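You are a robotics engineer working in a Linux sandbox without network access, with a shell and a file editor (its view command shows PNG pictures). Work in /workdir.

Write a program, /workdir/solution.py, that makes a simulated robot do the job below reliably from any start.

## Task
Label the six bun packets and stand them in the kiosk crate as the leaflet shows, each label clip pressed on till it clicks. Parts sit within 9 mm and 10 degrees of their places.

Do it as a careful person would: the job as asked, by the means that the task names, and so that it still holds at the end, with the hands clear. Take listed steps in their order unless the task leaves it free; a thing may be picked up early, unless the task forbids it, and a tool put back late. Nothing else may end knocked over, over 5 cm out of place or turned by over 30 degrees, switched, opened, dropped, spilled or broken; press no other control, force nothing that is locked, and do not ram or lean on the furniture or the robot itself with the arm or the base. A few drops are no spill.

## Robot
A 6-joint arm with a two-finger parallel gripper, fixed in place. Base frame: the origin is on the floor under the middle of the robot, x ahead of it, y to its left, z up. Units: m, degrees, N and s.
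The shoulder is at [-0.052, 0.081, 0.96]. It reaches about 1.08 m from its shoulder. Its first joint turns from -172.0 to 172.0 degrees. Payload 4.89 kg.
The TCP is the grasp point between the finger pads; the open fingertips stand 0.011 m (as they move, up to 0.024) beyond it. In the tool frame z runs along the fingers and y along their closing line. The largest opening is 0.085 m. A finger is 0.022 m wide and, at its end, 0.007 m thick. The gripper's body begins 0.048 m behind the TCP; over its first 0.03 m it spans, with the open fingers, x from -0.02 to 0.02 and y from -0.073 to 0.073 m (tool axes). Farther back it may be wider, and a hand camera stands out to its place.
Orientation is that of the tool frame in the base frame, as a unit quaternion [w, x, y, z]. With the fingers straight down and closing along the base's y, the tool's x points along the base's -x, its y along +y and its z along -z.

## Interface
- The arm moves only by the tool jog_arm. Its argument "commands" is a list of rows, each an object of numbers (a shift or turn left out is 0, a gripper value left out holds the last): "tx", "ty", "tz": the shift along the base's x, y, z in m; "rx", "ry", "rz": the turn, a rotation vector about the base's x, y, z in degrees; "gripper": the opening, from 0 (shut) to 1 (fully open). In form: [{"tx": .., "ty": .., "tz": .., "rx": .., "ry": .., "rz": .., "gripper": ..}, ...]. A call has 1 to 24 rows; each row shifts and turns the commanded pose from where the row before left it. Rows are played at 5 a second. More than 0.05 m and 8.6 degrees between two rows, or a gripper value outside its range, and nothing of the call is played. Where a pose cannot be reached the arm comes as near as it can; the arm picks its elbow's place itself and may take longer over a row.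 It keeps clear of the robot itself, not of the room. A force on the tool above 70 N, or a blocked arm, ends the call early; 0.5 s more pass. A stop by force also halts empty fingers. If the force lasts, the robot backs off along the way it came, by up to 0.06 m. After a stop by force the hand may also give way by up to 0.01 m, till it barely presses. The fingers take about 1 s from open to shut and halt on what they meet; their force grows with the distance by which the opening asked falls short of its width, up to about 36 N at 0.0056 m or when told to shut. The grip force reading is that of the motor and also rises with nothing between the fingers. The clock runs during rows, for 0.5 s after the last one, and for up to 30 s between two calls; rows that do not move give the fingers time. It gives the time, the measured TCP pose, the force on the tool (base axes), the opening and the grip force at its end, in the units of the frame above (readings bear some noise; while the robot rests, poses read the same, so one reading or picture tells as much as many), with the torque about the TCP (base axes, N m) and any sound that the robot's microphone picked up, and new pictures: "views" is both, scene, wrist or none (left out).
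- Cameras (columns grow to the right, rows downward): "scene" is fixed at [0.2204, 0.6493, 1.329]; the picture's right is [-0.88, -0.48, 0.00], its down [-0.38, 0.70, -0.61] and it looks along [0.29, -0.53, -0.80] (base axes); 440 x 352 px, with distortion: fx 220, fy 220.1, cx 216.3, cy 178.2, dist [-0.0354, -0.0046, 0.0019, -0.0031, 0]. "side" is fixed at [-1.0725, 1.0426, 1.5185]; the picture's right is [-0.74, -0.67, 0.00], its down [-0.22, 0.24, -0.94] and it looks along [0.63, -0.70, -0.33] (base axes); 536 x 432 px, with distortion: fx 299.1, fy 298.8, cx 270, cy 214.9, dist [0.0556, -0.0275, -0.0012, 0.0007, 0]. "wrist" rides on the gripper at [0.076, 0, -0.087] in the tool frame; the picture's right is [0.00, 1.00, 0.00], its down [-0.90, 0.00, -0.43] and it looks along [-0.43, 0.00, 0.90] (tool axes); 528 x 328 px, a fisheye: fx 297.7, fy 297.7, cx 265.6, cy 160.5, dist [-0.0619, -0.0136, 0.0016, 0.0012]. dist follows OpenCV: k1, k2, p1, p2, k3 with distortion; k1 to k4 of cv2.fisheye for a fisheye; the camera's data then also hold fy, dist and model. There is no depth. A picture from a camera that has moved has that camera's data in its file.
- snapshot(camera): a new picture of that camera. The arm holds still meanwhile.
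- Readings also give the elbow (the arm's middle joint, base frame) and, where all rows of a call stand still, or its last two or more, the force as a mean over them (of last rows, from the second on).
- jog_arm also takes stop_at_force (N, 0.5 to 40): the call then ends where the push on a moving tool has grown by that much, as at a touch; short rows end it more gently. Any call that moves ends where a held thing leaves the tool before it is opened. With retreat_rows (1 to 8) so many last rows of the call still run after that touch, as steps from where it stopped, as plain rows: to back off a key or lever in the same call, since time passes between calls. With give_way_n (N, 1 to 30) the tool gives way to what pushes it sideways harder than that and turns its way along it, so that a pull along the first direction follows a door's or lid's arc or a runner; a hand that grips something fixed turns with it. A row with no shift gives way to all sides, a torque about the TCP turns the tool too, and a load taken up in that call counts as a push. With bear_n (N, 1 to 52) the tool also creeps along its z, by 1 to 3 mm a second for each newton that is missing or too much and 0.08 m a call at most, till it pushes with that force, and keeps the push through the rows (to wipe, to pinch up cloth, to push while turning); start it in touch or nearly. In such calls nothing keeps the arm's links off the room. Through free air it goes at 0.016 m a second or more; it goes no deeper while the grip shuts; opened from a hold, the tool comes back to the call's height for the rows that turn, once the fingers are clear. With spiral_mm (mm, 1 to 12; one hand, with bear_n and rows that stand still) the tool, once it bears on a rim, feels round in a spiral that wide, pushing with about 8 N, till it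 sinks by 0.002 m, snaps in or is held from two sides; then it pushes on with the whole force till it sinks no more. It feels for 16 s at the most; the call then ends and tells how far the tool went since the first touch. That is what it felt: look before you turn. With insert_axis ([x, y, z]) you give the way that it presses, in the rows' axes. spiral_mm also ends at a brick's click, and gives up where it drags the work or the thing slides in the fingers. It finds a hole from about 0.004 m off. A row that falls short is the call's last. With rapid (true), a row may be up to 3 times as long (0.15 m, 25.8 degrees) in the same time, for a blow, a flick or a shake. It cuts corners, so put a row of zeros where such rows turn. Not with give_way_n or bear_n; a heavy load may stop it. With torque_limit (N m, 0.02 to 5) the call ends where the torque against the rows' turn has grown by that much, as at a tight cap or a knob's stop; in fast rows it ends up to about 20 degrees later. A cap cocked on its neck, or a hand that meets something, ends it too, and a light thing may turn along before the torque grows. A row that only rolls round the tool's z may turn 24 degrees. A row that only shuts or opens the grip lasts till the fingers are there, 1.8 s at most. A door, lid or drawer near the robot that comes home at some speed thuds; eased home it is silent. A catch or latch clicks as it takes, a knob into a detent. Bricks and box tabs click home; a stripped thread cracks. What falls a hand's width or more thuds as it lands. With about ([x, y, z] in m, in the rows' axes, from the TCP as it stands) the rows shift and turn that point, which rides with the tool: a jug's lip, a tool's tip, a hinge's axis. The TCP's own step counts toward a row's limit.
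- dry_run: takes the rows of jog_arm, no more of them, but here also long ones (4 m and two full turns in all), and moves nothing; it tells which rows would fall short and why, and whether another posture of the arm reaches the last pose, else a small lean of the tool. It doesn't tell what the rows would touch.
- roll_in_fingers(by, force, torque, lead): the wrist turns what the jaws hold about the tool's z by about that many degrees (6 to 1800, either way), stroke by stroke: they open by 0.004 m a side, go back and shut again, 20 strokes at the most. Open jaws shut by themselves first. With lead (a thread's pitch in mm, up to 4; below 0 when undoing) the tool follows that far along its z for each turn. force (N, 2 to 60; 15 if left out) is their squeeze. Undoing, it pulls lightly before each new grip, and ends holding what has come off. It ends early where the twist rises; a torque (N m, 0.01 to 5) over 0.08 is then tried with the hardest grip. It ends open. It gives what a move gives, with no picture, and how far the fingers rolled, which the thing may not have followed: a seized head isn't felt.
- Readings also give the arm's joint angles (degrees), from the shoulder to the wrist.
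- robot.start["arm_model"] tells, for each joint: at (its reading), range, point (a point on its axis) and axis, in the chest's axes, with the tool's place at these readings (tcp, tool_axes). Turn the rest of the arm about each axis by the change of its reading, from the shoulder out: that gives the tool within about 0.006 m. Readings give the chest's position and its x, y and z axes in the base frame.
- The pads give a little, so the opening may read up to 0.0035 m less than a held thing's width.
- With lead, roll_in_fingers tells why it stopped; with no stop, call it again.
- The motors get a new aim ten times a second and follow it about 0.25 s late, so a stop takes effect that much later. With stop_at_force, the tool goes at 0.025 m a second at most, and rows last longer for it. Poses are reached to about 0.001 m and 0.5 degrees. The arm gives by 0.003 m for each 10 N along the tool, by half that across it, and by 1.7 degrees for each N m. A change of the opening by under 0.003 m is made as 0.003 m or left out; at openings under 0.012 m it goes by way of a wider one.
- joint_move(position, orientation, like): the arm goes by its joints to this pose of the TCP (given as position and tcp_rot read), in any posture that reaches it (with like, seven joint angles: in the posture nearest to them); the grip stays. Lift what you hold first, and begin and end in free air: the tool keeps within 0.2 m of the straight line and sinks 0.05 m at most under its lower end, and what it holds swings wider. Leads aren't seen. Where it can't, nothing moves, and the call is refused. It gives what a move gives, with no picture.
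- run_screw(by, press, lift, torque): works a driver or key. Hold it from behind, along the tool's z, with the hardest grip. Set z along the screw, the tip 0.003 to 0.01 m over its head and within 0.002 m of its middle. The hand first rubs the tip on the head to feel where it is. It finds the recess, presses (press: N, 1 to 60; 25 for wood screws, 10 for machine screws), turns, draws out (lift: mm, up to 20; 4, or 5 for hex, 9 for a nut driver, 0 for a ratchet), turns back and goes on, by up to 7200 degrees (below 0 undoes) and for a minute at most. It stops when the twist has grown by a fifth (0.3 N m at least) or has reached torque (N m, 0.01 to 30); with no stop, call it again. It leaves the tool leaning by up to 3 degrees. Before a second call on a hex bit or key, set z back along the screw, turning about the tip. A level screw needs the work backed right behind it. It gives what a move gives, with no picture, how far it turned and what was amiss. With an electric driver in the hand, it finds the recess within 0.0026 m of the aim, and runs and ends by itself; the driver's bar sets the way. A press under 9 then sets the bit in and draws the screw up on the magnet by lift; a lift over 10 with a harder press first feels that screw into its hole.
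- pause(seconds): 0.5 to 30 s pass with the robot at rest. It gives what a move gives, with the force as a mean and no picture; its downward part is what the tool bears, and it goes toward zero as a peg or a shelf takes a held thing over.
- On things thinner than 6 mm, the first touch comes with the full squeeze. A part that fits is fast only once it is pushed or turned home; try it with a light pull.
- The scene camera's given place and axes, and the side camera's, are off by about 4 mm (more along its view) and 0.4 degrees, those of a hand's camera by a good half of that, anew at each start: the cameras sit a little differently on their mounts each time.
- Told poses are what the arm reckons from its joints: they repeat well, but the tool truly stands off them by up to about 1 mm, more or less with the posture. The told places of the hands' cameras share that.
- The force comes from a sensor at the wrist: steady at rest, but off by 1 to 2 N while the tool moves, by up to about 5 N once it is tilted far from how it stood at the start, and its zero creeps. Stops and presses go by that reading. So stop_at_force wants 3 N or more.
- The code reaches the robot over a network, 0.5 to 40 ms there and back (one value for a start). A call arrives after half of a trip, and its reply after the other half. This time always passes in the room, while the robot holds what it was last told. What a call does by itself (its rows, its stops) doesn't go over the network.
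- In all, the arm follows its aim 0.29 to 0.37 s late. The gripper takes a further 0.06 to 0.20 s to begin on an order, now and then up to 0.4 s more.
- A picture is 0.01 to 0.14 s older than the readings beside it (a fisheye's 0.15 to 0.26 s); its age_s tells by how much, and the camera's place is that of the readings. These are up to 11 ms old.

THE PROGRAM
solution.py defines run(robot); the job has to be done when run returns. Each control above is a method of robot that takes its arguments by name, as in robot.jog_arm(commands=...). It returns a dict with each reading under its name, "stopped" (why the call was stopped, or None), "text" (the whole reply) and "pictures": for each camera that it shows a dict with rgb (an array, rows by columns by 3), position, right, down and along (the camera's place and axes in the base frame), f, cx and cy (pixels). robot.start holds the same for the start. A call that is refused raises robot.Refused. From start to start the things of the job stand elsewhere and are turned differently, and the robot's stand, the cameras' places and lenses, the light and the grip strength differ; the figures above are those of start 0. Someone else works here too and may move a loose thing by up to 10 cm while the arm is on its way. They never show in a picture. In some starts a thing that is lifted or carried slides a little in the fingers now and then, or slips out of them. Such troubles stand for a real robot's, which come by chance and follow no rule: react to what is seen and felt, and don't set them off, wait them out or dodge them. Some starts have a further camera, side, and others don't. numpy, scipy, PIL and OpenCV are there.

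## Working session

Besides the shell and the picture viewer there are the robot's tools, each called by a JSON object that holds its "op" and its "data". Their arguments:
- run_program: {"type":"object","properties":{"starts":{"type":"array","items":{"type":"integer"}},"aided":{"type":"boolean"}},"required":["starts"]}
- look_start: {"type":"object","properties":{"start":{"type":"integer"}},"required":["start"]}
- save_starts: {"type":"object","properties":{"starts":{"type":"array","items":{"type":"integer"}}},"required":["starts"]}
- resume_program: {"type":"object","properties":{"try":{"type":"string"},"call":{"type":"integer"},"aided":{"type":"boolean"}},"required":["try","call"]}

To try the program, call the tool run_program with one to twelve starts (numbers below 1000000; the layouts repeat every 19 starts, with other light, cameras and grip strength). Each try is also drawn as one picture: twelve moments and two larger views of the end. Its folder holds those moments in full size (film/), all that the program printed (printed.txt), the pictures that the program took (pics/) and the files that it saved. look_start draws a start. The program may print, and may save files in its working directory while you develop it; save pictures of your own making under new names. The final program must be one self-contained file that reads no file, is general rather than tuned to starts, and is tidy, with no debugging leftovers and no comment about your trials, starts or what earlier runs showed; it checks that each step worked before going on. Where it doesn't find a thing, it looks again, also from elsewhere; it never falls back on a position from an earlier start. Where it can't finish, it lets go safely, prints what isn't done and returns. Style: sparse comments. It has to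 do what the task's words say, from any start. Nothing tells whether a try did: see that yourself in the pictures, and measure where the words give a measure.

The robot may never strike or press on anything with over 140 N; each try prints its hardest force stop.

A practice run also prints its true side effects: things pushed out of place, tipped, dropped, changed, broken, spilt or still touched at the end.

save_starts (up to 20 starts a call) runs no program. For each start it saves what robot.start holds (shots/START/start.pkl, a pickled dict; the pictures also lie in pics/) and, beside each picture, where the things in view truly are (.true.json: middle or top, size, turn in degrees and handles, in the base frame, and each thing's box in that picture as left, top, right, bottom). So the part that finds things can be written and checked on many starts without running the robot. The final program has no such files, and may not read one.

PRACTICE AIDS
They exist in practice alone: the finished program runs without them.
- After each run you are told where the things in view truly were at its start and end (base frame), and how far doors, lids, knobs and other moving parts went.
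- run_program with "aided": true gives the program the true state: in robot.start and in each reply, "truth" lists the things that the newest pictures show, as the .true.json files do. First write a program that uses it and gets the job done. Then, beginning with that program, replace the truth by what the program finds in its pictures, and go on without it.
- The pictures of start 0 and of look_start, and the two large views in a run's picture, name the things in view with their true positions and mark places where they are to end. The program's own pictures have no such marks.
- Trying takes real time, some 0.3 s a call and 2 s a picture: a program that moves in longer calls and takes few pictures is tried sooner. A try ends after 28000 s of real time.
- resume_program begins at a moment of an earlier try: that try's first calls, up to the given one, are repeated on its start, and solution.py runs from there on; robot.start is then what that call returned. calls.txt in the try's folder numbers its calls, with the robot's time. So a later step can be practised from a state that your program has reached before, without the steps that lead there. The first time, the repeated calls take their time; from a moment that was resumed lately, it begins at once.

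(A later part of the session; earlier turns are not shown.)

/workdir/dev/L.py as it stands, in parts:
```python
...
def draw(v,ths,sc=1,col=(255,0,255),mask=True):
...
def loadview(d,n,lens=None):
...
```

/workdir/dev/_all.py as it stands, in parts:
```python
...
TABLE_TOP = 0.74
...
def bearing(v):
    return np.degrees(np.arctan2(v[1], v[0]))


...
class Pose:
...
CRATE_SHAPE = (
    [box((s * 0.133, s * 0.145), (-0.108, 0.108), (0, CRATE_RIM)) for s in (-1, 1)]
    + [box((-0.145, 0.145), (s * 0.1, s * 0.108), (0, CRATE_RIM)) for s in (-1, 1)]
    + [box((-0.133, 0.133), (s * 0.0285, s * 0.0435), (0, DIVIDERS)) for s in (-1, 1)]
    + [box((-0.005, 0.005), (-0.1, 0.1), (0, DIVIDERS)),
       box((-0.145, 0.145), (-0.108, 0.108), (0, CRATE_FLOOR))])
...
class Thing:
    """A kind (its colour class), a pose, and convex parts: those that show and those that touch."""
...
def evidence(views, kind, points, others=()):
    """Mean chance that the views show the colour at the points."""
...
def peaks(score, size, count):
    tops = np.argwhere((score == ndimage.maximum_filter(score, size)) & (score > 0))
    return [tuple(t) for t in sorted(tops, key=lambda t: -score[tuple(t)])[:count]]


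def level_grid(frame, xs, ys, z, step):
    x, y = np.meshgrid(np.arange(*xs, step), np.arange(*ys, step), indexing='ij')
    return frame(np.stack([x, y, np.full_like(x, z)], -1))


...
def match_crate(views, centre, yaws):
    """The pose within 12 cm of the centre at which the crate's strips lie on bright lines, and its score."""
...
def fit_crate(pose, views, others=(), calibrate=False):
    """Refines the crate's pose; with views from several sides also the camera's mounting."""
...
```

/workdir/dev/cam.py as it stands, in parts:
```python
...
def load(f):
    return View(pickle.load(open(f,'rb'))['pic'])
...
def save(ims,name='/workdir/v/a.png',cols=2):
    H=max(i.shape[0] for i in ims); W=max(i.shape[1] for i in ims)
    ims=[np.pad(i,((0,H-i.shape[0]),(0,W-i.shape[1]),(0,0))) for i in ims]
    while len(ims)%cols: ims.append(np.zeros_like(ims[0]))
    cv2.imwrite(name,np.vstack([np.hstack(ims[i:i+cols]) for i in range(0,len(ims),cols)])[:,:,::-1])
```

```bash
cd /workdir && cat src/e_plan.py
```

```text
# ---------------------------------------------------------------- choosing grips

HOVER, CELL_RISE = 0.045, 0.075

# The tool's pose in the thing's frame as the fingers shut, and once they have turned the thing.
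Pinch = collections.namedtuple('Pinch', 'pose grip opening width cost')


def top_pinches(top, depth, opening, pitches, offsets, skews=(0,), rolls=(0,)):
    """Pinches of a thin upright part by its faces."""
    pinches = []
    for side, pitch, offset, skew, roll in itertools.product((0, 180), pitches, offsets, skews, rolls):
        tips = np.array([offset, 0, top - depth + 0.009 * abs(np.sin(np.radians(pitch)))])
        pose, grip = (Pose(tips - fingertip(0.003) * axes[:, 2], axes)
                      for axes in (hand_axes(side + skew, pitch, roll), hand_axes(side, pitch)))
        cost = 0.35 * abs(pitch) + 500 * abs(offset) + abs(skew) + 0.5 * abs(roll)
        pinches.append(Pinch(pose, grip, opening, 0.003, cost))
    return pinches


def end_pinches():
    """Pinches of a lying clip by its ends, aslant so that the hand can then stand it up."""
    pinches = []
    for side, pitch, rise in itertools.product((90, -90), (-60, -50, -40, 40, 50, 60), np.arange(0.002, 0.0085, 0.001)):
        axes = hand_axes(side, pitch)
        grip = Pose((0, -np.sign(axes[1, 2]) * rise, -0.018) - fingertip(0.062) * axes[:, 2], axes)
        pinches.append(Pinch(grip, grip, 0.082, 0.062, 3000 * rise))
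    return pinches


SQUARE = top_pinches(PACKET_TOP, 0.024, 0.034, range(-35, 36, 5), (0, -0.015, 0.015))
SKEWED = top_pinches(PACKET_TOP, 0.024, 0.07, range(-60, 61, 5), (0, -0.015, 0.015, -0.03, 0.03), range(-56, 57, 4))
SCOOPING = top_pinches(PACKET_TOP, 0.024, 0.03, range(-60, 61, 10), (0, -0.015, 0.015, -0.03, 0.03), rolls=range(-45, 46, 5))
ON_FACES = top_pinches(0, 0.019, 0.034, range(-35, 36, 5), (0, -0.01, 0.01))
SQUEEZED_IN = top_pinches(0, 0.019, 0.028, range(-50, 51, 10), (0, -0.01, 0.01), rolls=range(-30, 31, 5))
ON_ENDS = end_pinches()


def rate(poses, pinch, things):
    """A cost for each tool pose: it should be well clear of things and able to rise straight up."""
    p, R = np.array([pose.p for pose in poses]), np.array([pose.R for pose in poses])
    joints, beyond = solve_joints(p, R)
    usable = in_range(joints) & ~beyond.any(1) & (np.abs(joints[:, 5]) < JOINT_HIGH[5] - 0.05)
    costs = np.full(len(p), np.inf)
    p, R = p[usable], R[usable]
    gaps = Body(pinch.opening).gaps(p, R, things)
    lowest = np.minimum(Body(pinch.opening).lowest(p, R), Body(pinch.width).lowest(p, R))
    drawn_in = np.linalg.norm(solve_joints(p + 0.08 * Z, R)[1], axis=1)
    costs[usable] = np.where((gaps > 0.004) & (lowest > TABLE_TOP + 0.0012),
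                             1500 * np.maximum(0.014 - gaps, 0) + 400 * drawn_in, np.inf)
    return costs


def ranked(costs, count):
    return [i for i in np.argsort(costs)[:count] if np.isfinite(costs[i])]


class Transfer:
    """How the hand takes a thing, and where it sets it down."""

    def __init__(self, thing, pinch, place, cost):
        self.thing, self.pinch, self.place, self.cost = thing, pinch, place, cost
        self.load = thing.at(pinch.grip.inv())

    @property
    def pick(self):
        return self.thing.pose @ self.pinch.pose

    @property
    def hover(self):
        """Off the pick along the pinched faces: upward, or backward where these lie flat."""
        normal = self.thing.pose.R @ self.pinch.grip.R[:, 1]
        away = Z if abs(normal[2]) < 0.85 else -self.pick.R[:, 2]
        return self.pick.shifted(HOVER * unit(away - normal * (normal @ away)))

    def above(self, rise):
        return (self.place @ self.pinch.grip).shifted(rise * Z)

    def clear(self, others, rise):
        pick, loaded = self.pick, Body(0.005, self.load)
        down, into = straight(self.hover, pick), straight(self.above(rise), self.above(0))
        if not (down.possible and into.possible and into.drawn_in < 0.0005):
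            return False
        hand = Body(self.pinch.opening)
        if down.gaps(hand, others).min() < 0.003 or down.gaps(hand, [self.thing]).min() < -0.0025 * (not self.thing.standing):
            return False
        if not self.thing.standing:
            return route(self.hover.shifted(0.1 * Z), self.above(rise), loaded, others, 0.01) is not None
        corners = self.thing.pose(np.vstack([edges(part) for part in self.thing.bulk]))
        room = min(0.005, distances(corners, others).min() - 0.008)
        return (loaded.gaps(pick.p[None], pick.R[None], others)[0] > room
                and route(pick, self.above(rise), loaded, others) is not None)


def plan_transfer(thing, pinches, places, others, rise):
    """The cheapest pinch and place (a pose with its cost) that leave a clear way, or None."""
    itself = [thing] if thing.kind in BUN_KINDS and thing.standing else []
    costs = rate([thing.pose @ pinch.pose for pinch in pinches], pinches[0], others + itself)
    costs += [pinch.cost for pinch in pinches]
    best = None
    for k in ranked(costs, 100 if places else 0):
        if best and costs[k] + min(cost for _, cost in places) > best.cost - 2:
            break
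        ends = rate([place @ pinches[k].grip for place, _ in places], pinches[k], others)
        ends += [costs[k] + cost for _, cost in places]
        plans = (Transfer(thing, pinches[k], places[j][0], ends[j]) for j in ranked(ends, 3))
        best = next((plan for plan in plans if (not best or plan.cost < best.cost - 2) and plan.clear(others, rise)), best)
    return best
```

```bash
cd /workdir && cat src/f_job.py
```

```text
# ---------------------------------------------------------------- what stands where

# Camera positions about the crate, with the heading relative to its y and the pitch.
SURVEY = (((0.08, -0.14, 0.38), 40, 5), ((0.12, -0.2, 0.41), -15, 20), ((0.0, -0.2, 0.41), 0, 8),
          ((-0.05, -0.3, 0.31), 0, 0), ((-0.28, -0.2, 0.41), 0, 15), ((-0.15, -0.08, 0.38), -70, 5))
SEARCH_POINTS = ((-0.3, 0.1, 0), (0.22, 0, 0), (0, -0.16, 0), (0, 0.13, 0), (-0.55, 0.1, 0))
CELLS = {(x, y): (buns, colour) for buns, colour, y in ORDER for x in COLUMNS}


def fixtures(site, leaflet):
    """Room kept free for the tray rack, the label feeder and the leaflet."""
    return [Thing('grey', site, [box((0.4, 1.0), (0.02, 0.7), (-0.5, 1.2)),
                                 box((-0.61, -0.46), (-0.125, 0.025), (0, 0.08))]),
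            Thing('paper', leaflet @ Pose(R=turn(X, -35)), [box((-0.215, 0.215), (0, 0.2), (0, 0.335))])]


class Scene:
    """The things on the table, kept up to date with the hand camera."""

    def __init__(self, arm):
        self.arm = arm
        self.site = self.crate = self.load = self.last_grip = None
        self.rail, self.fixtures, self.loose = [], [], []
        self.placed, self.labelled = {}, {}
        self.zones, self.views = {}, []

    def settled(self):
        return [thing for thing in (self.crate, *self.rail, *self.placed.values(), *self.labelled.values()) if thing]

    def things(self, *without):
        return [thing for thing in self.settled() + self.loose if thing not in without]

    def obstacles(self, *without):
        return self.things(*without) + self.fixtures

    def cell(self, key):
        return self.crate.pose @ Pose((*key, CRATE_FLOOR))

    def missing(self):
        kinds = [kind for pair in CELLS.values() for kind in pair]
        for thing in (*self.placed.values(), *self.labelled.values(), *self.loose):
            kinds.remove(thing.kind)
        return kinds

    def go(self, goal):
        body, obstacles = Body(self.arm.opening, self.load), self.obstacles()
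        for slack in (0, 0.007, 0.014):
            ways = route(self.arm.pose, goal, body, obstacles, slack)
            if ways:
                if not self.arm.follow(ways, 2 if self.load else 3) or np.linalg.norm(self.arm.pose.p - ways[-1].p[-1]) > 0.01:
                    raise Trouble('the arm did not arrive')
                return
        raise Trouble('there is no clear way')

    def look_from(self, eye, heading, pitch):
        axes = hand_axes(heading, pitch)
        self.go(Pose(eye - axes @ LENS, axes))
        return self.arm.look(self.zones)

    def look_at_crate(self, eye, heading, pitch):
        return self.look_from(self.crate.pose(eye), self.crate.pose.yaw + 90 + heading, pitch)

    def look_around(self, point, height):
        """Views of the point from that height above the table, from the sides that the arm can get to."""
        views = []
        for side in (0, 50, 110, -50, -110):
            heading = bearing(point - SHOULDER) + side
            for pitch in (5, 20, 35):
                axes = hand_axes(heading, pitch)
                gaze = axes @ (-0.25, 0, 0.97)
                eye = point + gaze * (TABLE_TOP + height - point[2]) / gaze[2]
                goal = Pose(eye - axes @ LENS, axes)
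                ways = route(self.arm.pose, goal, Body(self.arm.opening), self.obstacles())
                if ways and np.linalg.norm(ways[-1].p[-1] - goal.p) < 0.02 and ways[-1].gaps(Body(self.arm.opening), self.obstacles())[-1] > 0.02:
                    views.append(self.look_from(eye, heading, pitch))
                    break
        return views

    def locate_crate(self):
        views = []
        for heading in (55, 15, 90, -25, 35, 125, -60):
            views.append(self.look_from(0.42 * direction(heading) + 1.22 * Z, heading, 22))
            pose = spot_crate(views) if len(views) > 1 else None
            if pose:
                self.site, self.crate = pose, Thing('wood', pose, CRATE_SHAPE)
                self.fixtures = fixtures(pose, pose @ Pose((0, 0.15, 0)))
                self.zones = colour_zones(pose, pose, None)
                return
        raise Trouble('the crate is not in sight')

    def track_crate(self):
        before = self.crate.pose
        score, pose = match_crate(self.views, before.p, before.yaw + np.arange(-30, 31, 2))
        if score < 0.25:
            self.crate = None
            raise Trouble('the crate is not where it was')
        pose = fit_crate(pose, self.views, self.things(self.crate), calibrate=not self.rail)[0]
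        self.crate = self.crate.at(pose)
        for thing in (*self.placed.values(), *self.labelled.values()):
            thing.pose = pose @ before.inv() @ thing.pose

    def sort_out(self):
        """Finds the clips on the rail, and the packets that stand in their cells or on the table."""
        views, self.loose = self.views, []
        rail = self.rail
        self.rail = []
        self.loose = find_clips(views, self.site, self.missing(), self.things())
        self.rail = [rail_under(self.loose)] if len(self.loose) > 3 else rail
        for key, (kind, _) in CELLS.items():
            if key not in self.placed and kind in self.missing():
                packet = find_in_cell(kind, self.cell(key), views, self.things())
                if packet:
                    self.placed[key] = packet
        self.loose += find_packets(views, self.site, [kind for kind in self.missing() if kind in BUN_KINDS], self.things())

    def survey(self):
        if not self.crate:
            self.locate_crate()
        self.arm.grip(FULL_OPENING)
        self.views = [self.look_at_crate(*place) for place in SURVEY]
        self.track_crate()
        leaflet = find_leaflet(self.views, self.site, self.settled())
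        self.fixtures, self.zones = fixtures(self.site, leaflet), colour_zones(self.site, self.crate.pose, leaflet)
        for view in self.views:
            view.expect(self.zones)
        self.sort_out()
        points = list(self.site(SEARCH_POINTS))
        if self.last_grip:
            points.insert(0, np.append(self.last_grip.p[:2], TABLE_TOP))
        for point in points:
            if self.missing():
                self.search(point)

    def search(self, point):
        """Looks for the missing things in any pose: where their colour shows, or else at the point."""
        spots = [colour_spot(kind, self.views, self.site, self.things()) for kind in dict.fromkeys(self.missing())]
        self.views += self.look_around(next((spot for spot in spots if spot is not None), point), 0.3)
        self.sort_out()
        for kind in self.missing():
            stray = find_stray(kind, self.views, self.site, self.things())
            if stray:
                self.loose.append(stray)

    def confirm(self, view, *without):
        """Trouble if the view shows that a loose thing has been moved."""
        load = [self.load.at(view.hand @ self.load.pose)] if self.load else []
        for thing in self.loose:
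            match, pixels = agreement(thing, [view], self.things(thing) + load)
            if thing not in without and thing.standing and pixels > 400 and match < 0.3:
                raise Trouble(f'a {thing.name} has been moved')

    def confirm_crate(self, view):
        load = self.load.at(view.hand @ self.load.pose)
        pose, hits, marks = fit_crate(self.crate.pose, [view], self.things(self.crate) + [load])
        if marks > 15 and (hits < 0.72 * marks or np.linalg.norm(pose.p - self.crate.pose.p) > 0.0035):
            raise Trouble('the crate has been moved')

    def sight(self, thing, view):
        """The standing thing's pose in a fresh view; Trouble if it is not where it was."""
        others = self.things(thing)
        if thing in self.placed.values():
            others.append(Thing(thing.kind, thing.pose, LOWER_BUNS))
            thing = Thing(thing.kind, thing.pose, UPPER_BUNS)
        now = fit(thing, [view], others, STANDING)
        match, pixels = agreement(now, [view], others)
        aside = np.linalg.norm(np.cross(unit(thing.middle - view.camera.p), now.middle - thing.middle))
        if pixels and (match < 0.35 or aside > 0.014):
            raise Trouble(f'a {thing.name} has been moved')
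        return now.pose

    def free_spots(self, thing):
        """Upright poses on the bare table within easy reach, each with a cost."""
        grid = level_grid(self.site, (-0.7, 0.4), (-0.3, 0.35), 0, 0.01)
        bare = ndimage.uniform_filter(evidence(self.views, 'table', grid, self.things()), 15)
        grid, bare = grid[::2, ::2].reshape(-1, 3), bare[::2, ::2].ravel()
        room = np.min([distances(grid + z * Z, self.obstacles(thing)) for z in (0.01, 0.05)], 0)
        far = np.linalg.norm((grid - SHOULDER)[:, :2], axis=1)
        costs = 500 * np.maximum(0.11 - room, 0) + 40 * (1 - bare) + 200 * np.maximum(far - 0.83, 0)
        costs += 200 * np.maximum(-0.13 - self.site.local(grid)[:, 1], 0)
        costs[(room < 0.075) | (bare < 0.7) | (far > 0.93)] = np.inf
        foot = np.vstack(thing.bulk)[:, 2].min()
        return [(upright(grid[i] - foot * Z, bearing(grid[i] - SHOULDER) + angle + flip), costs[i] + abs(angle) * 0.05)
                for i in ranked(costs, 60) for angle in (-30, 0, 30) for flip in (0, 180)]


# ---------------------------------------------------------------- the job

class Job(Scene):
    def __init__(self, robot):
        super().__init__(Arm(robot))
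        self.origin, self.wary = None, False

    def holding(self):
        return self.load is not None and self.arm.opening > 0.0009

    def take(self, plan):
        """Looks once more from close by, and pinches the thing."""
        arm, thing, pinch = self.arm, plan.thing, plan.pinch
        arm.grip(pinch.opening)
        self.go(plan.hover)
        view = arm.look(self.zones)
        if self.wary:
            self.confirm(view, thing)
        if thing.standing:
            pose = self.sight(thing, view)
            # From a slanting view the distance is less sure than that of the survey.
            if -view.hand.R[2, 2] > np.cos(np.radians(22)):
                thing.pose = pose
        pick = plan.pick
        arm.move(plan.hover)
        if arm.move(pick, stop_at_force=5):
            arm.trim(pick)
        elif np.linalg.norm(arm.pose.p - pick.p) > 0.003:
            arm.move(plan.hover)
            raise Trouble('the fingers met something')
        if thing.kind in BUN_KINDS and not thing.standing:
            self.prop_up(plan)
        arm.grip(0)
        width = 0.002 if thing.kind in BUN_KINDS else max(pinch.width, 0.008)
        if not 0.45 * width < arm.opening < width + 0.004:
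            arm.grip(pinch.opening)
            arm.move(arm.pose.shifted(plan.hover.p - pick.p))
            raise Trouble(f'the grip missed a {thing.name}')
        self.loose.remove(thing)
        self.load, self.origin = plan.load, pick if thing.standing else plan.above(0)

    def prop_up(self, plan):
        """Raises a fallen packet's fin between loose fingers till it lies along them."""
        pick, fallen = plan.pick, plan.thing.pose
        foot = fallen((0, -0.021 * np.sign(fallen.R[2, 1]), 0))
        raised = Pose(foot, (pick @ plan.load.pose).R @ fallen.R.T) @ Pose(-foot) @ fallen
        self.arm.grip(0.016)
        self.arm.move(raised @ plan.pinch.grip, stop_at_force=6)

    def carry(self, plan, rise):
        """Brings the load above its place; returns the tool's pose there, allowing for a slide in the fingers."""
        self.go(plan.above(rise))
        view = self.arm.look(self.zones)
        if not self.holding():
            raise Trouble('something slipped out of the fingers')
        if self.wary:
            self.confirm(view)
            self.confirm_crate(view)
        expected = view.hand @ self.load.pose
        slide = expected.local(fit(self.load.at(expected), [view], [], IN_FINGERS).pose.p)[0]
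        self.load = self.load.at(self.load.pose @ Pose((slide - np.clip(slide, -0.003, 0.003)) * X))
        return (plan.place @ self.load.pose.inv()).shifted(rise * Z)

    def lower(self, depth):
        """Straight down till a touch; returns how far the tool went."""
        top, steps = self.arm.pose.p[2], int(np.ceil(depth / 0.003))
        self.arm.play([row(-depth / steps * Z)] * steps, stop_at_force=4)
        return top - self.arm.pose.p[2]

    def let_go(self):
        thing = self.load.at(self.arm.pose @ self.load.pose)
        self.arm.grip(min(self.arm.opening + 0.022, FULL_OPENING))
        self.load = None
        self.arm.move(self.arm.pose.shifted(HOVER * Z))
        return thing

    def set_down(self, plan, rise):
        above = self.carry(plan, rise)
        self.arm.trim(above)
        if self.lower(rise + 0.015) < rise - 0.024:
            self.arm.move(above)
            raise Trouble(f'a {plan.thing.name} did not go all the way down')
        thing = self.let_go()
        return thing.at(upright((*thing.pose.p[:2], plan.place.p[2]), thing.pose.yaw))

    def set_aside(self, thing):
        """Stands the thing on a free spot; False if the arm can't."""
        if thing.kind in BUN_KINDS:
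            choices = (SKEWED, SQUARE) if thing.standing else (SCOOPING,)
        else:
            choices = (SQUEEZED_IN,) if thing.standing else (SQUEEZED_IN, ON_ENDS)
        spots, others = self.free_spots(thing), self.obstacles(thing)
        plan = next(filter(None, (plan_transfer(thing, pinches, spots, others, HOVER) for pinches in choices)), None)
        if plan:
            self.take(plan)
            self.loose.append(self.set_down(plan, HOVER))
            if not thing.standing:
                self.survey()
        return bool(plan)

    def plan_into_cell(self, packet, key):
        places = [(self.cell(key), 0), (self.cell(key) @ HALF_TURN, 0)]
        return plan_transfer(packet, SQUARE, places, self.obstacles(packet), CELL_RISE)

    def plan_onto_fin(self, clip, key):
        clip.pose = facing(clip.pose, self.crate.pose)
        places = [(self.placed[key].pose @ Pose((0, 0, CLIP_HOME)), 0)]
        return plan_transfer(clip, ON_FACES, places, self.obstacles(clip), HOVER)

    def choose(self, kind, planner, key):
        """The best plan for a thing of the kind. Where there is none, it or a packet near it is first set aside."""
        for _ in range(4):
            mine = [thing for thing in self.loose if thing.kind == kind]
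            if not mine:
                raise Trouble(f'no {NAMES[kind]} is in sight')
            plans = [planner(thing, key) for thing in mine if thing.standing]
            if any(plans):
                return min(filter(None, plans), key=lambda plan: plan.cost)
            near = [thing for thing in self.loose if thing.kind in (kind, *BUN_KINDS)]
            near.sort(key=lambda thing: min(apart(thing, other) for other in mine))
            if not any(self.set_aside(thing) for thing in near[:len(mine) + 2]):
                break
        raise Trouble(f'no {NAMES[kind]} can be reached')

    def gather(self):
        """Brings nearer those packets that can't go straight into their row, before the crate fills."""
        for packet in sorted(self.loose, key=lambda thing: np.linalg.norm(thing.pose.p - SHOULDER)):
            keys = [key for key in CELLS if CELLS[key][0] == packet.kind and key not in self.placed]
            if keys and packet in self.loose and not (packet.standing and any(self.plan_into_cell(packet, key) for key in keys)):
                self.set_aside(packet)

    def fill(self, key):
        plan = self.choose(CELLS[key][0], self.plan_into_cell, key)
        self.take(plan)
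        packet = self.set_down(plan, CELL_RISE)
        self.placed[key] = packet.at(facing(packet.pose, self.crate.pose))

    def straddle(self, above, across):
        """Lowers the clip over the fin till it meets its catch."""
        for side in (0, 0.004, -0.004, 0.008, -0.008):
            self.arm.trim(above.shifted(side * across))
            if self.lower(HOVER + 0.005) > HOVER - 0.017:
                return
            self.arm.move(above.shifted(side * across))
        raise Trouble('a clip did not go over its fin')

    def push(self, clicks, limit):
        """Presses down in small steps till a click, the force or the clip's sliding; then eases off."""
        arm, depth = self.arm, 0.0
        top, rest = arm.pose.p[2], arm.force[2]
        while arm.clicks == clicks and arm.force[2] - rest < limit and top - arm.pose.p[2] < 0.008 and depth < 0.04:
            arm.play([row(-0.003 * Z), row(), row()])
            depth += 0.003
        arm.play([row((depth - top + arm.pose.p[2]) * Z), row()])

    def label(self, key):
        arm, packet = self.arm, self.placed[key]
        arm.grip(FULL_OPENING)
        view = self.look_at_crate((key[0], key[1] - 0.19, 0.28), 0, 20)
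        if self.wary:
            self.confirm(view)
        packet.pose = packet.pose @ Pose(packet.pose.local(self.sight(packet, view).p) * X)
        plan = self.choose(CELLS[key][1], self.plan_onto_fin, key)
        self.take(plan)
        above, clicks = self.carry(plan, HOVER), arm.clicks
        self.straddle(above, plan.place.R[:, 1])
        touch = arm.pose
        for shift, limit in ((0, 22), (0.003, 22), (-0.003, 22), (0.006, 22), (-0.006, 22), (0, 32), (0.009, 22), (-0.009, 22)):
            if arm.clicks == clicks and (shift or limit > 22):
                arm.move(arm.pose.shifted(0.004 * Z))
                arm.trim(touch.shifted(shift * plan.place.R[:, 0] + 0.004 * Z))
                self.lower(0.012)
            self.push(clicks, limit)
            if arm.clicks > clicks:
                self.labelled[key] = self.let_go().at(plan.place)
                return
        arm.move(above)
        raise Trouble('a clip did not click')

    def free_hand(self):
        """Puts back what the hand still holds, or else stands it on what is below."""
        self.last_grip = self.arm.pose
        try:
            if self.holding():
                self.go(self.origin.shifted(HOVER * Z))
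                self.arm.trim(self.origin.shifted(HOVER * Z))
        except Trouble:
            self.last_grip = self.arm.pose
        try:
            if self.holding():
                self.lower(max(self.arm.pose.p[2] - self.origin.p[2], 0) + 0.015)
                self.loose.append(self.let_go())
        except Trouble:
            pass
        self.load = None

    def open_steps(self):
        return [(step, (x, y)) for _, _, y in ORDER for step, done in ((self.fill, self.placed), (self.label, self.labelled))
                for x in COLUMNS if (x, y) not in done]

    def work(self):
        """Takes the steps in order. After a trouble it frees the hand, surveys the table anew and tries again."""
        failures, stale = 0, True
        while self.open_steps():
            try:
                self.wary = not stale
                if stale:
                    self.survey()
                    self.gather()
                step, key = self.open_steps()[0]
                step(key)
                failures, stale = 0, False
            except Trouble as trouble:
                self.free_hand()
                failures, stale = failures + 1, True
                if failures == 5:
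                    return print(f'Stopped: {trouble}.')

    def finish(self):
        """Takes the hand clear and tells what is not done."""
        try:
            self.arm.grip(FULL_OPENING)
            views = [self.look_at_crate(*place) for place in SURVEY[2:4]] if self.crate else []
        except Trouble:
            views = []
        for (x, y), kinds in CELLS.items():
            for kind, thing in zip(kinds, (self.placed.get((x, y)), self.labelled.get((x, y)))):
                match, pixels = agreement(thing, views, self.things(thing)) if thing else (0, 0)
                if not thing or (pixels > 400 and match < 0.15):
                    print(f"Not done: the {NAMES[kind]} on the {'right' if x > 0 else 'left'} is not in its place.")


def run(robot):
    job = Job(robot)
    job.work()
    job.finish()
```

```bash
cd /workdir && cat dev/L.py dev/z_debug.py dev/drop.py dev/sv.py dev/mk.py dev/t23.py; ls runs; ls runs/014_start32 | head -40; cat runs/014_start32/log.txt | head -40
```

```text
import glob,pickle,time
src=''.join(open(f).read() for f in sorted(glob.glob('/workdir/src/*.py')))
open('/workdir/dev/_all.py','w').write(src)
from _all import *
import _all as S
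from cam import save
np.set_printoptions(precision=4,suppress=True,linewidth=160)
def loadset(dd):
    T=pickle.load(open(dd+'/truth.pkl','rb')); V={}; lens=None
    for f in sorted(glob.glob(dd+'/??.pkl')):
        D=pickle.load(open(f,'rb')); lens=lens or Lens(D['pic']); n=f[-6:-4]
        V[n]=(D,)
    op=0.085
    for n in sorted(V,key=lambda n:('fcsrp'.index(n[0]),n)):
        D=V[n][0]
        if n[0]=='p': op=0.0425 if D['R'][2,2]<-0.99 else 0.085
        cr=[t for t in things(T) if t.kind=='wood'][0].pose; V[n]=View(D['pic'],lens,Pose(D['p'],D['R']),op,{} if n[0]=='f' else colour_zones(cr,None))
    return T,V,lens
def things(T):
    out=[]
    for t in T:
        n=t['name']; c=np.array(t['centre'])
        if 'bun packet' in n: out.append(Thing(n.split()[0],upright([*c[:2],0.74],t['yaw'])))
        elif 'clip' in n: out.append(Thing(n.split()[0],upright(c+0.015*Z,t['yaw'])))
        elif 'crate' in n: out.append(Thing('wood',upright([*c[:2],0.74],t['yaw']),CRATE_SHAPE))
        elif 'rail' in n: out.append(Thing('cocoa',upright([*c[:2],0.74],t['yaw']),RAIL_SHAPE,RAIL_SHAPE))
    return out
def draw(v,ths,sc=1,col=(255,0,255),mask=True):
    im=v.rgb.copy()
    if mask: im[~v.clear]=im[~v.clear]//2+np.uint8([0,0,90])
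    im=cv2.resize(im,None,fx=sc,fy=sc,interpolation=cv2.INTER_CUBIC)
    for t in ths:
        for part in t.look:
            P=t.pose(part if len(part)>20 else dense(part))
            if v.camera.local(P)[:,2].min()<0.01: continue
            px=(v.project(P)+0.5)*sc-0.5
            cv2.polylines(im,[cv2.convexHull((px*16).astype(np.int32))],True,col,1,cv2.LINE_AA,4)
    return im[::-1,::-1].copy()
PAL=dict(pink=(255,150,200),table=(40,90,40),grey=(70,70,70),paper=(200,200,255),wood=(200,170,60),cocoa=(150,60,20),sugared=(255,255,255),golden=(255,130,0),red=(255,0,0),green=(0,255,0),blue=(0,0,255))
def classmap(v,sc=1):
    im=sum(v.chance[k][...,None]*np.float32(c) for k,c in PAL.items()).clip(0,255).astype(np.uint8)
    im[~v.clear]//=3
    return cv2.resize(im,None,fx=sc,fy=sc)[::-1,::-1].copy()
def loadview(d,n,lens=None):
    D=pickle.load(open(f'{d}/v{n:03d}.pkl','rb')); lens=lens or Lens(D['pic']); lens.mount=Pose(*D['mount']); lens.cast=D['cast']
    v=View(D['pic'],lens,Pose(D['p'],D['R']),D['opening'],D['zones'])
    def mk(t):
        if t[3]=='rail': return Thing(t[0],Pose(t[1],t[2]),RAIL_SHAPE,RAIL_SHAPE)
        return Thing(t[0],Pose(t[1],t[2]),CRATE_SHAPE if t[0]=='wood' else None)
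    v.site=Pose(*D['site']) if D.get('site') else None; v.fixtures=[Thing(k,Pose(p,R),b) for k,p,R,b in D.get('fixtures',[])]
    v.things=[mk(t) for t in D['things']]; v.loose=[x for x,t in zip(v.things,D['things']) if t[3]=='loose']; v.load=mk(D['load']) if D['load'] else None; v.truth=D['truth']
    return v
def truepose(v,t):
    c=t.pose([0,0,0.079 if t.kind in BUN_KINDS else -0.015])
    ts=[q for q in v.truth or [] if q['name'].startswith(t.kind) and ('packet' in q['name'] or 'clip' in q['name'])]
    if not ts: return None
    q=min(ts,key=lambda q:np.linalg.norm(q['centre']-c))
    yaw=t.pose.yaw+wrap(q['yaw']-t.pose.yaw,180)
    return upright(np.array(q['centre'])-[0,0,0.079 if t.kind in BUN_KINDS else -0.015],yaw)


# ======== DEBUG (development only)
import pickle as _pk, time as _tm
np.set_printoptions(precision=4, suppress=True, linewidth=200)
_LOG = open('log.txt', 'w'); _N = [0]; _TRUTH = [None]; _T = [0]; _JOB = [None]; _SEEN = {}; _PEAK = [0]
def _log(*a): print(f'[{_T[0]:.0f}]', *a, file=_LOG, flush=True)
_std = ('time','position','tcp_rot','wrist_force','mean force','torque','grip_w','grasp_f','joint','elbow','chest','truth','picture')
_note = Arm.note
def _n(self, reply):
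    _note(self, reply); _T[0] = reply.get('time', 0); _PEAK[0] = max(_PEAK[0], self.force[2])
    extra = [l for l in self.text.split('\n') if l and not l.startswith(_std)]
    extra = [l for l in extra if 'as much as was asked' not in l]
    if extra: _log('   reply', extra[:3], self.pose.p, self.force)
Arm.note = _n
class _R:
    def __init__(s, r): s.r = r; s.start = r.start
    def jog_arm(s, **k): return s.r.jog_arm(**k)
    def snapshot(s, **k):
        r = s.r.snapshot(**k); s.pic = r['pictures'][k['camera']]; _TRUTH[0] = r.get('truth'); return r
    def __getattr__(s, n): return getattr(s.r, n)
_look = Arm.look
def _l(self, zones):
    v = _look(self, zones); _N[0] += 1; j = _JOB[0]
    pz = lambda t: (t.kind, t.pose.p, t.pose.R, 'rail' if t in j.rail else 'loose' if t in j.loose else '')
    _pk.dump(dict(pic=self.robot.pic, p=self.pose.p, R=self.pose.R, opening=self.opening, truth=_TRUTH[0], zones=zones,
                  site=(j.site.p, j.site.R) if j.site else None, fixtures=[(t.kind, t.pose.p, t.pose.R, t.bulk) for t in j.fixtures],
                  mount=(self.lens.mount.p, self.lens.mount.R), cast=self.lens.cast, things=[pz(t) for t in j.things()], load=pz(j.load) if j.load else None), open(f'v{_N[0]:03d}.pkl', 'wb'))
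    _log('   view', _N[0])
    mine = j.things() + ([j.load.at(self.pose @ j.load.pose)] if j.load else [])
    for t in _TRUTH[0] or []:
        k = t['name'].split()[0]
        if j.rail and ('packet' in t['name'] or 'clip' in t['name'] or 'crate' in t['name']):
            cs = [q.pose([0, 0, 0.079 if k in BUN_KINDS else 0.036 if k == 'wooden' else -0.015]) for q in mine if q.kind == {'wooden': 'wood'}.get(k, k) and q not in j.rail]
            e = min([np.linalg.norm(t['centre'] - c) for c in cs] + [9])
            key = (t['name'], *np.round(t['centre'], 2))
            if (e > 0.008 or t['tilt'] > 5) and key not in _SEEN:
                _SEEN[key] = 1; _log('   OFF', t['name'], t['centre'], 'yaw', t['yaw'], 'tilt', t['tilt'], f'by {e:.3f}')
    return v
Arm.look = _l
def _true(kind, pose):
    c = pose([0, 0, 0.079 if kind in BUN_KINDS else -0.015])
    ts = [t for t in _TRUTH[0] or [] if t['name'].startswith(kind) and ('packet' in t['name'] or 'clip' in t['name'])]
    if not ts: return ''
    t = min(ts, key=lambda t: np.linalg.norm(t['centre'] - c))
    return f"true-est {((t['centre'] - c) @ pose.R * 1000).round(1)} yaw {wrap(t['yaw'] - pose.yaw, 180):.1f} tilt {t['tilt']}/{pose.tilt:.1f}"
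def _d(a):
    if isinstance(a, Thing): return f'{a.kind}@{a.pose.p.round(3)}' + ('' if a.standing else f' TILT {a.pose.tilt:.0f} z {a.pose.R[:, 2].round(2)}')
    if isinstance(a, Transfer): return f'{_d(a.thing)} pitch {Pose(R=a.pinch.grip.R @ np.diag([-1, 1, -1])).tilt:.0f} open {a.pinch.opening} mis {np.degrees(np.linalg.norm(a.pinch.pose.turn_to(a.pinch.grip))):.0f} cost {a.cost:.0f} to {a.place.p.round(3)}'
    if isinstance(a, Pose): return str(a.p.round(4))
    if isinstance(a, View): return 'view'
    return str(a)
def _wrap(name, after=None, quiet=False):
    f = getattr(Job, name)
    def g(self, *a, **k):
        _JOB[0] = self; t0 = _tm.process_time()
        if not quiet: _log(name, *map(_d, a))
        try: r = f(self, *a, **k)
        except Trouble as e: _log('  !!', name, e); raise
        if after: _log('  ->', name, after(self, r, *a), f'cpu {_tm.process_time() - t0:.0f}' if _tm.process_time() - t0 > 8 else '')
        return r
    setattr(Job, name, g)
def _pushed(j, r, *a):
    p = _PEAK[0]; _PEAK[0] = -9
    return f'clicks {j.arm.clicks} z {j.arm.pose.p[2]} peak {p}'
_wrap('locate_crate'); _wrap('fill'); _wrap('label'); _wrap('free_hand'); _wrap('prop_up', lambda j, r, *a: f'{j.arm.opening} {j.arm.force}'); _wrap('finish')
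_wrap('survey', lambda j, r: f'missing {j.missing()} placed {len(j.placed)} crate {j.crate.pose.p} {j.crate.pose.yaw:.1f} mount {j.arm.lens.mount.p}')
_wrap('search', lambda j, r, *a: f'missing {j.missing()} last {[_d(t) for t in j.loose[-1:]]}')
_wrap('sight', lambda j, r, t, *a: f'{t.kind} moved {((r.p - t.pose.p) @ r.R * 1000).round(1)} {wrap(r.yaw - t.pose.yaw):.1f} {_true(t.kind, r)}', True)
_wrap('take', lambda j, r, *a: f'width {j.arm.opening} F {j.arm.force}')
_wrap('carry', lambda j, r, p, *a: f'shift {((j.load.pose.p - p.load.pose.p) @ j.load.pose.R * 1000).round(1)[0]} {_true(j.load.kind, j.arm.pose @ j.load.pose)}', True)
_wrap('lower', lambda j, r, d: f'{r:.4f} of {d:.3f} F {j.arm.force}', True)
_wrap('set_aside', lambda j, r, *a: r); _wrap('push', _pushed, True)
_run = run
def run(robot):
    _run(_R(robot)); _log('end')


# ======== DROP HOOK (development only)
_rng = [None]; _drops = [0]; DROP_P, DROP_MAX = 0.3, 3
_go = Scene.go
def _dgo(self, goal):
    if _rng[0] is None: _rng[0] = np.random.default_rng(int(self.arm.robot.start['pictures']['wrist']['rgb'].sum()) + 1)
    if not (self.load and _drops[0] < DROP_MAX and _rng[0].random() < DROP_P): return _go(self, goal)
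    _drops[0] += 1; arm = self.arm; play = arm.play
    def cut(rows, **o):
        n = int(_rng[0].uniform(0.2, 1) * len(rows)); rows = rows[:n]
        k = max(len(rows) - 3, 0); op = (arm.opening + 0.012) / FULL_OPENING
        rows = rows[:k] + [dict(r, gripper=min(op, 1)) for r in rows[k:]]
        head, tail = rows[:-20], rows[-20:]
        if head: play(head)
        play(tail); _log('   DROP', self.load.kind, arm.pose.p); del arm.play
        arm.grip(0)
        raise Trouble('dropped on purpose')
    arm.play = cut
    return _go(self, goal)
Scene.go = _dgo
from L import *
import sys
d='/workdir/runs/'+sys.argv[1]; sc=float(sys.argv[2]); ims=[]
plain='p' in sys.argv[3:]
for n in sys.argv[3:]:
    if n=='p': continue
    v=loadview(d,int(n)); th=[t for t in v.things if t.kind!='wood' and t.look is not RAIL_SHAPE]+([v.load.at(v.hand@v.load.pose)] if v.load else [])
    ims+=[draw(v,th,sc,mask=False)]+([] if plain else [classmap(v,sc)])
save(ims,cols=2 if sc>=1 else 3)
import glob,sys
src=''.join(open(f).read() for f in sorted(glob.glob('/workdir/src/*.py')))
if 'final' not in sys.argv: src+=open('/workdir/dev/z_debug.py').read()
for a in sys.argv[1:]:
    if a.endswith('.py'): src+=open(a).read()
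open('/workdir/solution.py','w').write(src); compile(src,'solution.py','exec'); print(len(src.splitlines()),'lines')
from L import *
def e(cr,p): return np.round(cr.local(p.p)*1000,1),round(wrap(p.yaw-cr.yaw),1)
for i in range(10):
    T,V,lens=loadset(f'/workdir/runs/009_start{i}'); th=things(T); cr=[t for t in th if t.kind=='wood'][0].pose
    t0=time.time(); p=spot_crate([V['f0'],V['f1']]); t1=time.time()
    sc,q=match_crate([V[n] for n in ('c0','c1','c2','s0','s1','r0')],cr.p+0.05,cr.yaw+np.arange(-20,21,3))
    print(i,p and e(cr,p),round(t1-t0,1),round(sc,2),e(cr,q),round(time.time()-t1,1))
d='/workdir/runs/011_start0'
vs=[loadview(d,1)]; vs.append(loadview(d,2,vs[0].lens)); print(spot_crate(vs).p)
d='/workdir/runs/011_start7'; n=len(glob.glob(d+'/v*.pkl'))
for k in (n,n-3,n-10,n-11):
    v=loadview(d,k); cr=v.things[0].pose; sc,q=match_crate([v],cr.p,cr.yaw+np.arange(-20,21,3)); print(k,sc,e(cr,q),(lambda r:(e(cr,r[0]),r[1:]))(fit_crate(cr,[v],v.things[1:]+([v.load.at(v.hand@v.load.pose)] if v.load else []))))
002_start5
003_start5
004_start14
005_start14
006_start14
007_start14
008_start14
009_start0
009_start1
009_start2
009_start3
009_start4
009_start5
009_start6
009_start7
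009_start8
009_start9
010_start14
011_start0
011_start17
011_start7
012_start0
012_start1
012_start2
012_start3
012_start4
012_start5
013_start10
013_start11
013_start12
013_start13
013_start14
013_start15
013_start16
013_start18
013_start19
013_start6
013_start8
013_start9
014_start21
014_start22
014_start24
014_start25
014_start32
014_start33
calls.txt
film
film.png
log.txt
pics
printed.txt
solution.py
v001.pkl
v002.pkl
v003.pkl
v004.pkl
v005.pkl
v006.pkl
v007.pkl
v008.pkl
v009.pkl
v010.pkl
v011.pkl
v012.pkl
v013.pkl
v014.pkl
v015.pkl
v016.pkl
v017.pkl
v018.pkl
v019.pkl
v020.pkl
v021.pkl
v022.pkl
v023.pkl
v024.pkl
v025.pkl
[0] survey
[0] locate_crate
[6]    view 1
[10]    view 2
[19]    view 3
[30]    view 4
[40]    view 5
[51]    reply ["out of reach, approached as far as the arm can: row 19 (row 19: the arm would meet the robot's body; short by 0.012 m and 1.0 degrees)"] [-0.1622  0.4969  1.1676] [ 0.5  1.2 -0.7]
[51]   !! locate_crate the arm did not arrive
[51]   !! survey the arm did not arrive
[51] free_hand
[51] survey
[51] locate_crate
[55]    view 6
[60]    view 7
[68]    view 8
[79]    view 9
[87]    view 10
[96]    reply ["out of reach, approached as far as the arm can: row 19 (row 19: the arm would meet the robot's body; short by 0.016 m and 2.0 degrees)"] [-0.1588  0.4978  1.1674] [ 0.1  1.8 -1.5]
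[96]   !! locate_crate the arm did not arrive
[96]   !! survey the arm did not arrive
[96] free_hand
[96] survey
[96] locate_crate
[101]    view 11
[105]    view 12
[113]    view 13
[126]    view 14
[136]    view 15
[148]    reply ["out of reach, approached as far as the arm can: row 19 (row 19: the arm would meet the robot's body; short by 0.012 m and 1.0 degrees)"] [-0.1623  0.4973  1.1675] [-0.4  1.5 -1. ]
[148]   !! locate_crate the arm did not arrive
[148]   !! survey the arm did not arrive
[148] free_hand
[148] survey
[148] locate_crate
[152]    view 16
[156]    view 17
[165]    view 18
[176]    view 19
[185]    view 20
```

```bash
cd /workdir/dev && cat > t29.py <<'E'
from L import *
d='/workdir/runs/014_start32'
vs=[loadview(d,1)]; vs+=[loadview(d,k,vs[0].lens) for k in (2,3,4)]
print([ (t['name'],t['centre'],t['yaw']) for v in vs for t in v.truth if 'crate' in t['name']][:1])
for n in (2,3,4):
    views=vs[:n]
    grid = level_grid(Pose(), (-0.8, 1.3), (-1.2, 1.3), TABLE_TOP + 0.05, 0.01)
    wood = ndimage.uniform_filter(evidence(views, 'wood', grid), 19)
    around = ndimage.uniform_filter(evidence(views, 'table', grid), 55)
    for spot in peaks((wood > 0.25) * wood * np.minimum(around, 0.3), 30, 4):
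        score, pose = match_crate(views, grid[spot], bearing(grid[spot]) - np.arange(2, 180, 3))
        print(n,grid[spot],wood[spot],around[spot],score,pose.p,pose.yaw)
E
python3 t29.py
```

```text
[]
2 [0.8  0.19 0.79] 0.5984567970612026 0.2578539427072926 0.3271400148652924 [0.8577 0.1198 0.74  ] -42.63978155519282Traceback (most recent call last):
  File "/workdir/dev/t29.py", line 12, in <module>
    print(n,grid[spot],wood[spot],around[spot],score,pose.p,pose.yaw)
                                                     ^^^^^^
AttributeError: 'NoneType' object has no attribute 'p'
```

```bash
cd /workdir/dev && sed -i 's/score,pose.p,pose.yaw/score,pose and (pose.p,pose.yaw)/' t29.py && python3 t29.py; python3 - <<'E'
import pickle
for k in (1,2,3,4,5):
    D=pickle.load(open(f'/workdir/runs/014_start32/v{k:03d}.pkl','rb')); print(k,D['truth'] and [(t['name'],t['centre'],t.get('yaw')) for t in D['truth'] if 'crate' in t['name']])
E
cat /workdir/runs/014_start32/printed.txt | head -30; python3 sv.py 014_start32 1 2 4
```

```text
[]
2 [0.8  0.19 0.79] 0.5984567970612026 0.2578539427072926 0.3271400148652924 (array([0.8577, 0.1198, 0.74  ]), np.float64(-42.63978155519282))
2 [0.01 1.1  0.79] 0.6507709848005915 0.2092462016092872 0 None
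3 [-0.01  1.08  0.79] 0.6997007714843075 0.247191305284464 0 None
3 [0.8  0.19 0.79] 0.5984567970612026 0.2578539427072926 0.23331734883012778 (array([0.8577, 0.1198, 0.74  ]), np.float64(-42.63978155519282))
4 [-0.01  1.08  0.79] 0.6997007714843075 0.247191305284464 0 None
4 [0.8  0.18 0.79] 0.5883632694831964 0.25130059059491666 0.3479367839739896 (array([0.864 , 0.1166, 0.74  ]), np.float64(-46.3196165081338))
1 []
2 []
3 []
4 []
5 []
Stopped: the arm did not arrive.
Not done: the cocoa packet on the right is not in its place.
Not done: the blue clip on the right is not in its place.
Not done: the cocoa packet on the left is not in its place.
Not done: the blue clip on the left is not in its place.
Not done: the sugared packet on the right is not in its place.
Not done: the green clip on the right is not in its place.
Not done: the sugared packet on the left is not in its place.
Not done: the green clip on the left is not in its place.
Not done: the golden packet on the right is not in its place.
Not done: the red clip on the right is not in its place.
Not done: the golden packet on the left is not in its place.
Not done: the red clip on the left is not in its place.
```

View /workdir/v/a.png

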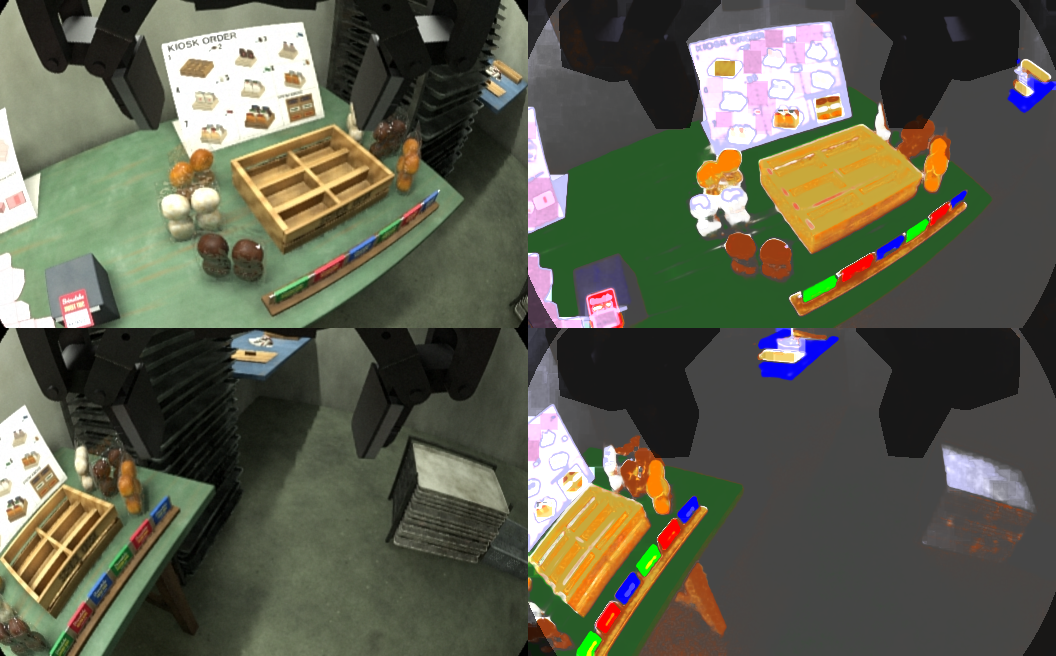

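```bash
cd /workdir/dev && cat > t29.py <<'E'
from L import *
d='/workdir/runs/014_start32'
vs=[loadview(d,1)]; vs+=[loadview(d,k,vs[0].lens) for k in (2,3,4)]
c=np.array([0.8,0.19,0.79])
for views in ([vs[1]],[vs[3]],vs[:2],vs):
    for yaws in (bearing(c)-np.arange(2,180,3),):
        s,p=match_crate(views,c,yaws); print(len(views),s,p.p,p.yaw)
s,p=match_crate([vs[1]],c,bearing(c)-np.arange(2,180,3))
q=fit_crate(p,[vs[1],vs[3]]); print(q[0].p,q[0].yaw,q[1:])
s2,p2=match_crate(vs[:2],c,bearing(c)-np.arange(2,180,3))
save([draw(vs[1],[Thing('wood',p,CRATE_SHAPE)],2,mask=False),draw(vs[1],[Thing('wood',p2,CRATE_SHAPE)],2,mask=False),draw(vs[0],[Thing('wood',p,CRATE_SHAPE)],2,mask=True)],cols=2)
E
python3 t29.py
```

```text
1 0.4623171238360109 [0.8628 0.1186 0.74  ] -45.63978155518988
1 0.6927624844137208 [0.8646 0.1168 0.74  ] -45.63978155518988
2 0.3271400148652924 [0.8577 0.1198 0.74  ] -42.639781555192876
4 0.3685968075139177 [0.8646 0.1168 0.74  ] -45.63978155518988
[0.8625 0.1159 0.74  ] -45.13138063141532 (237, 237)
```

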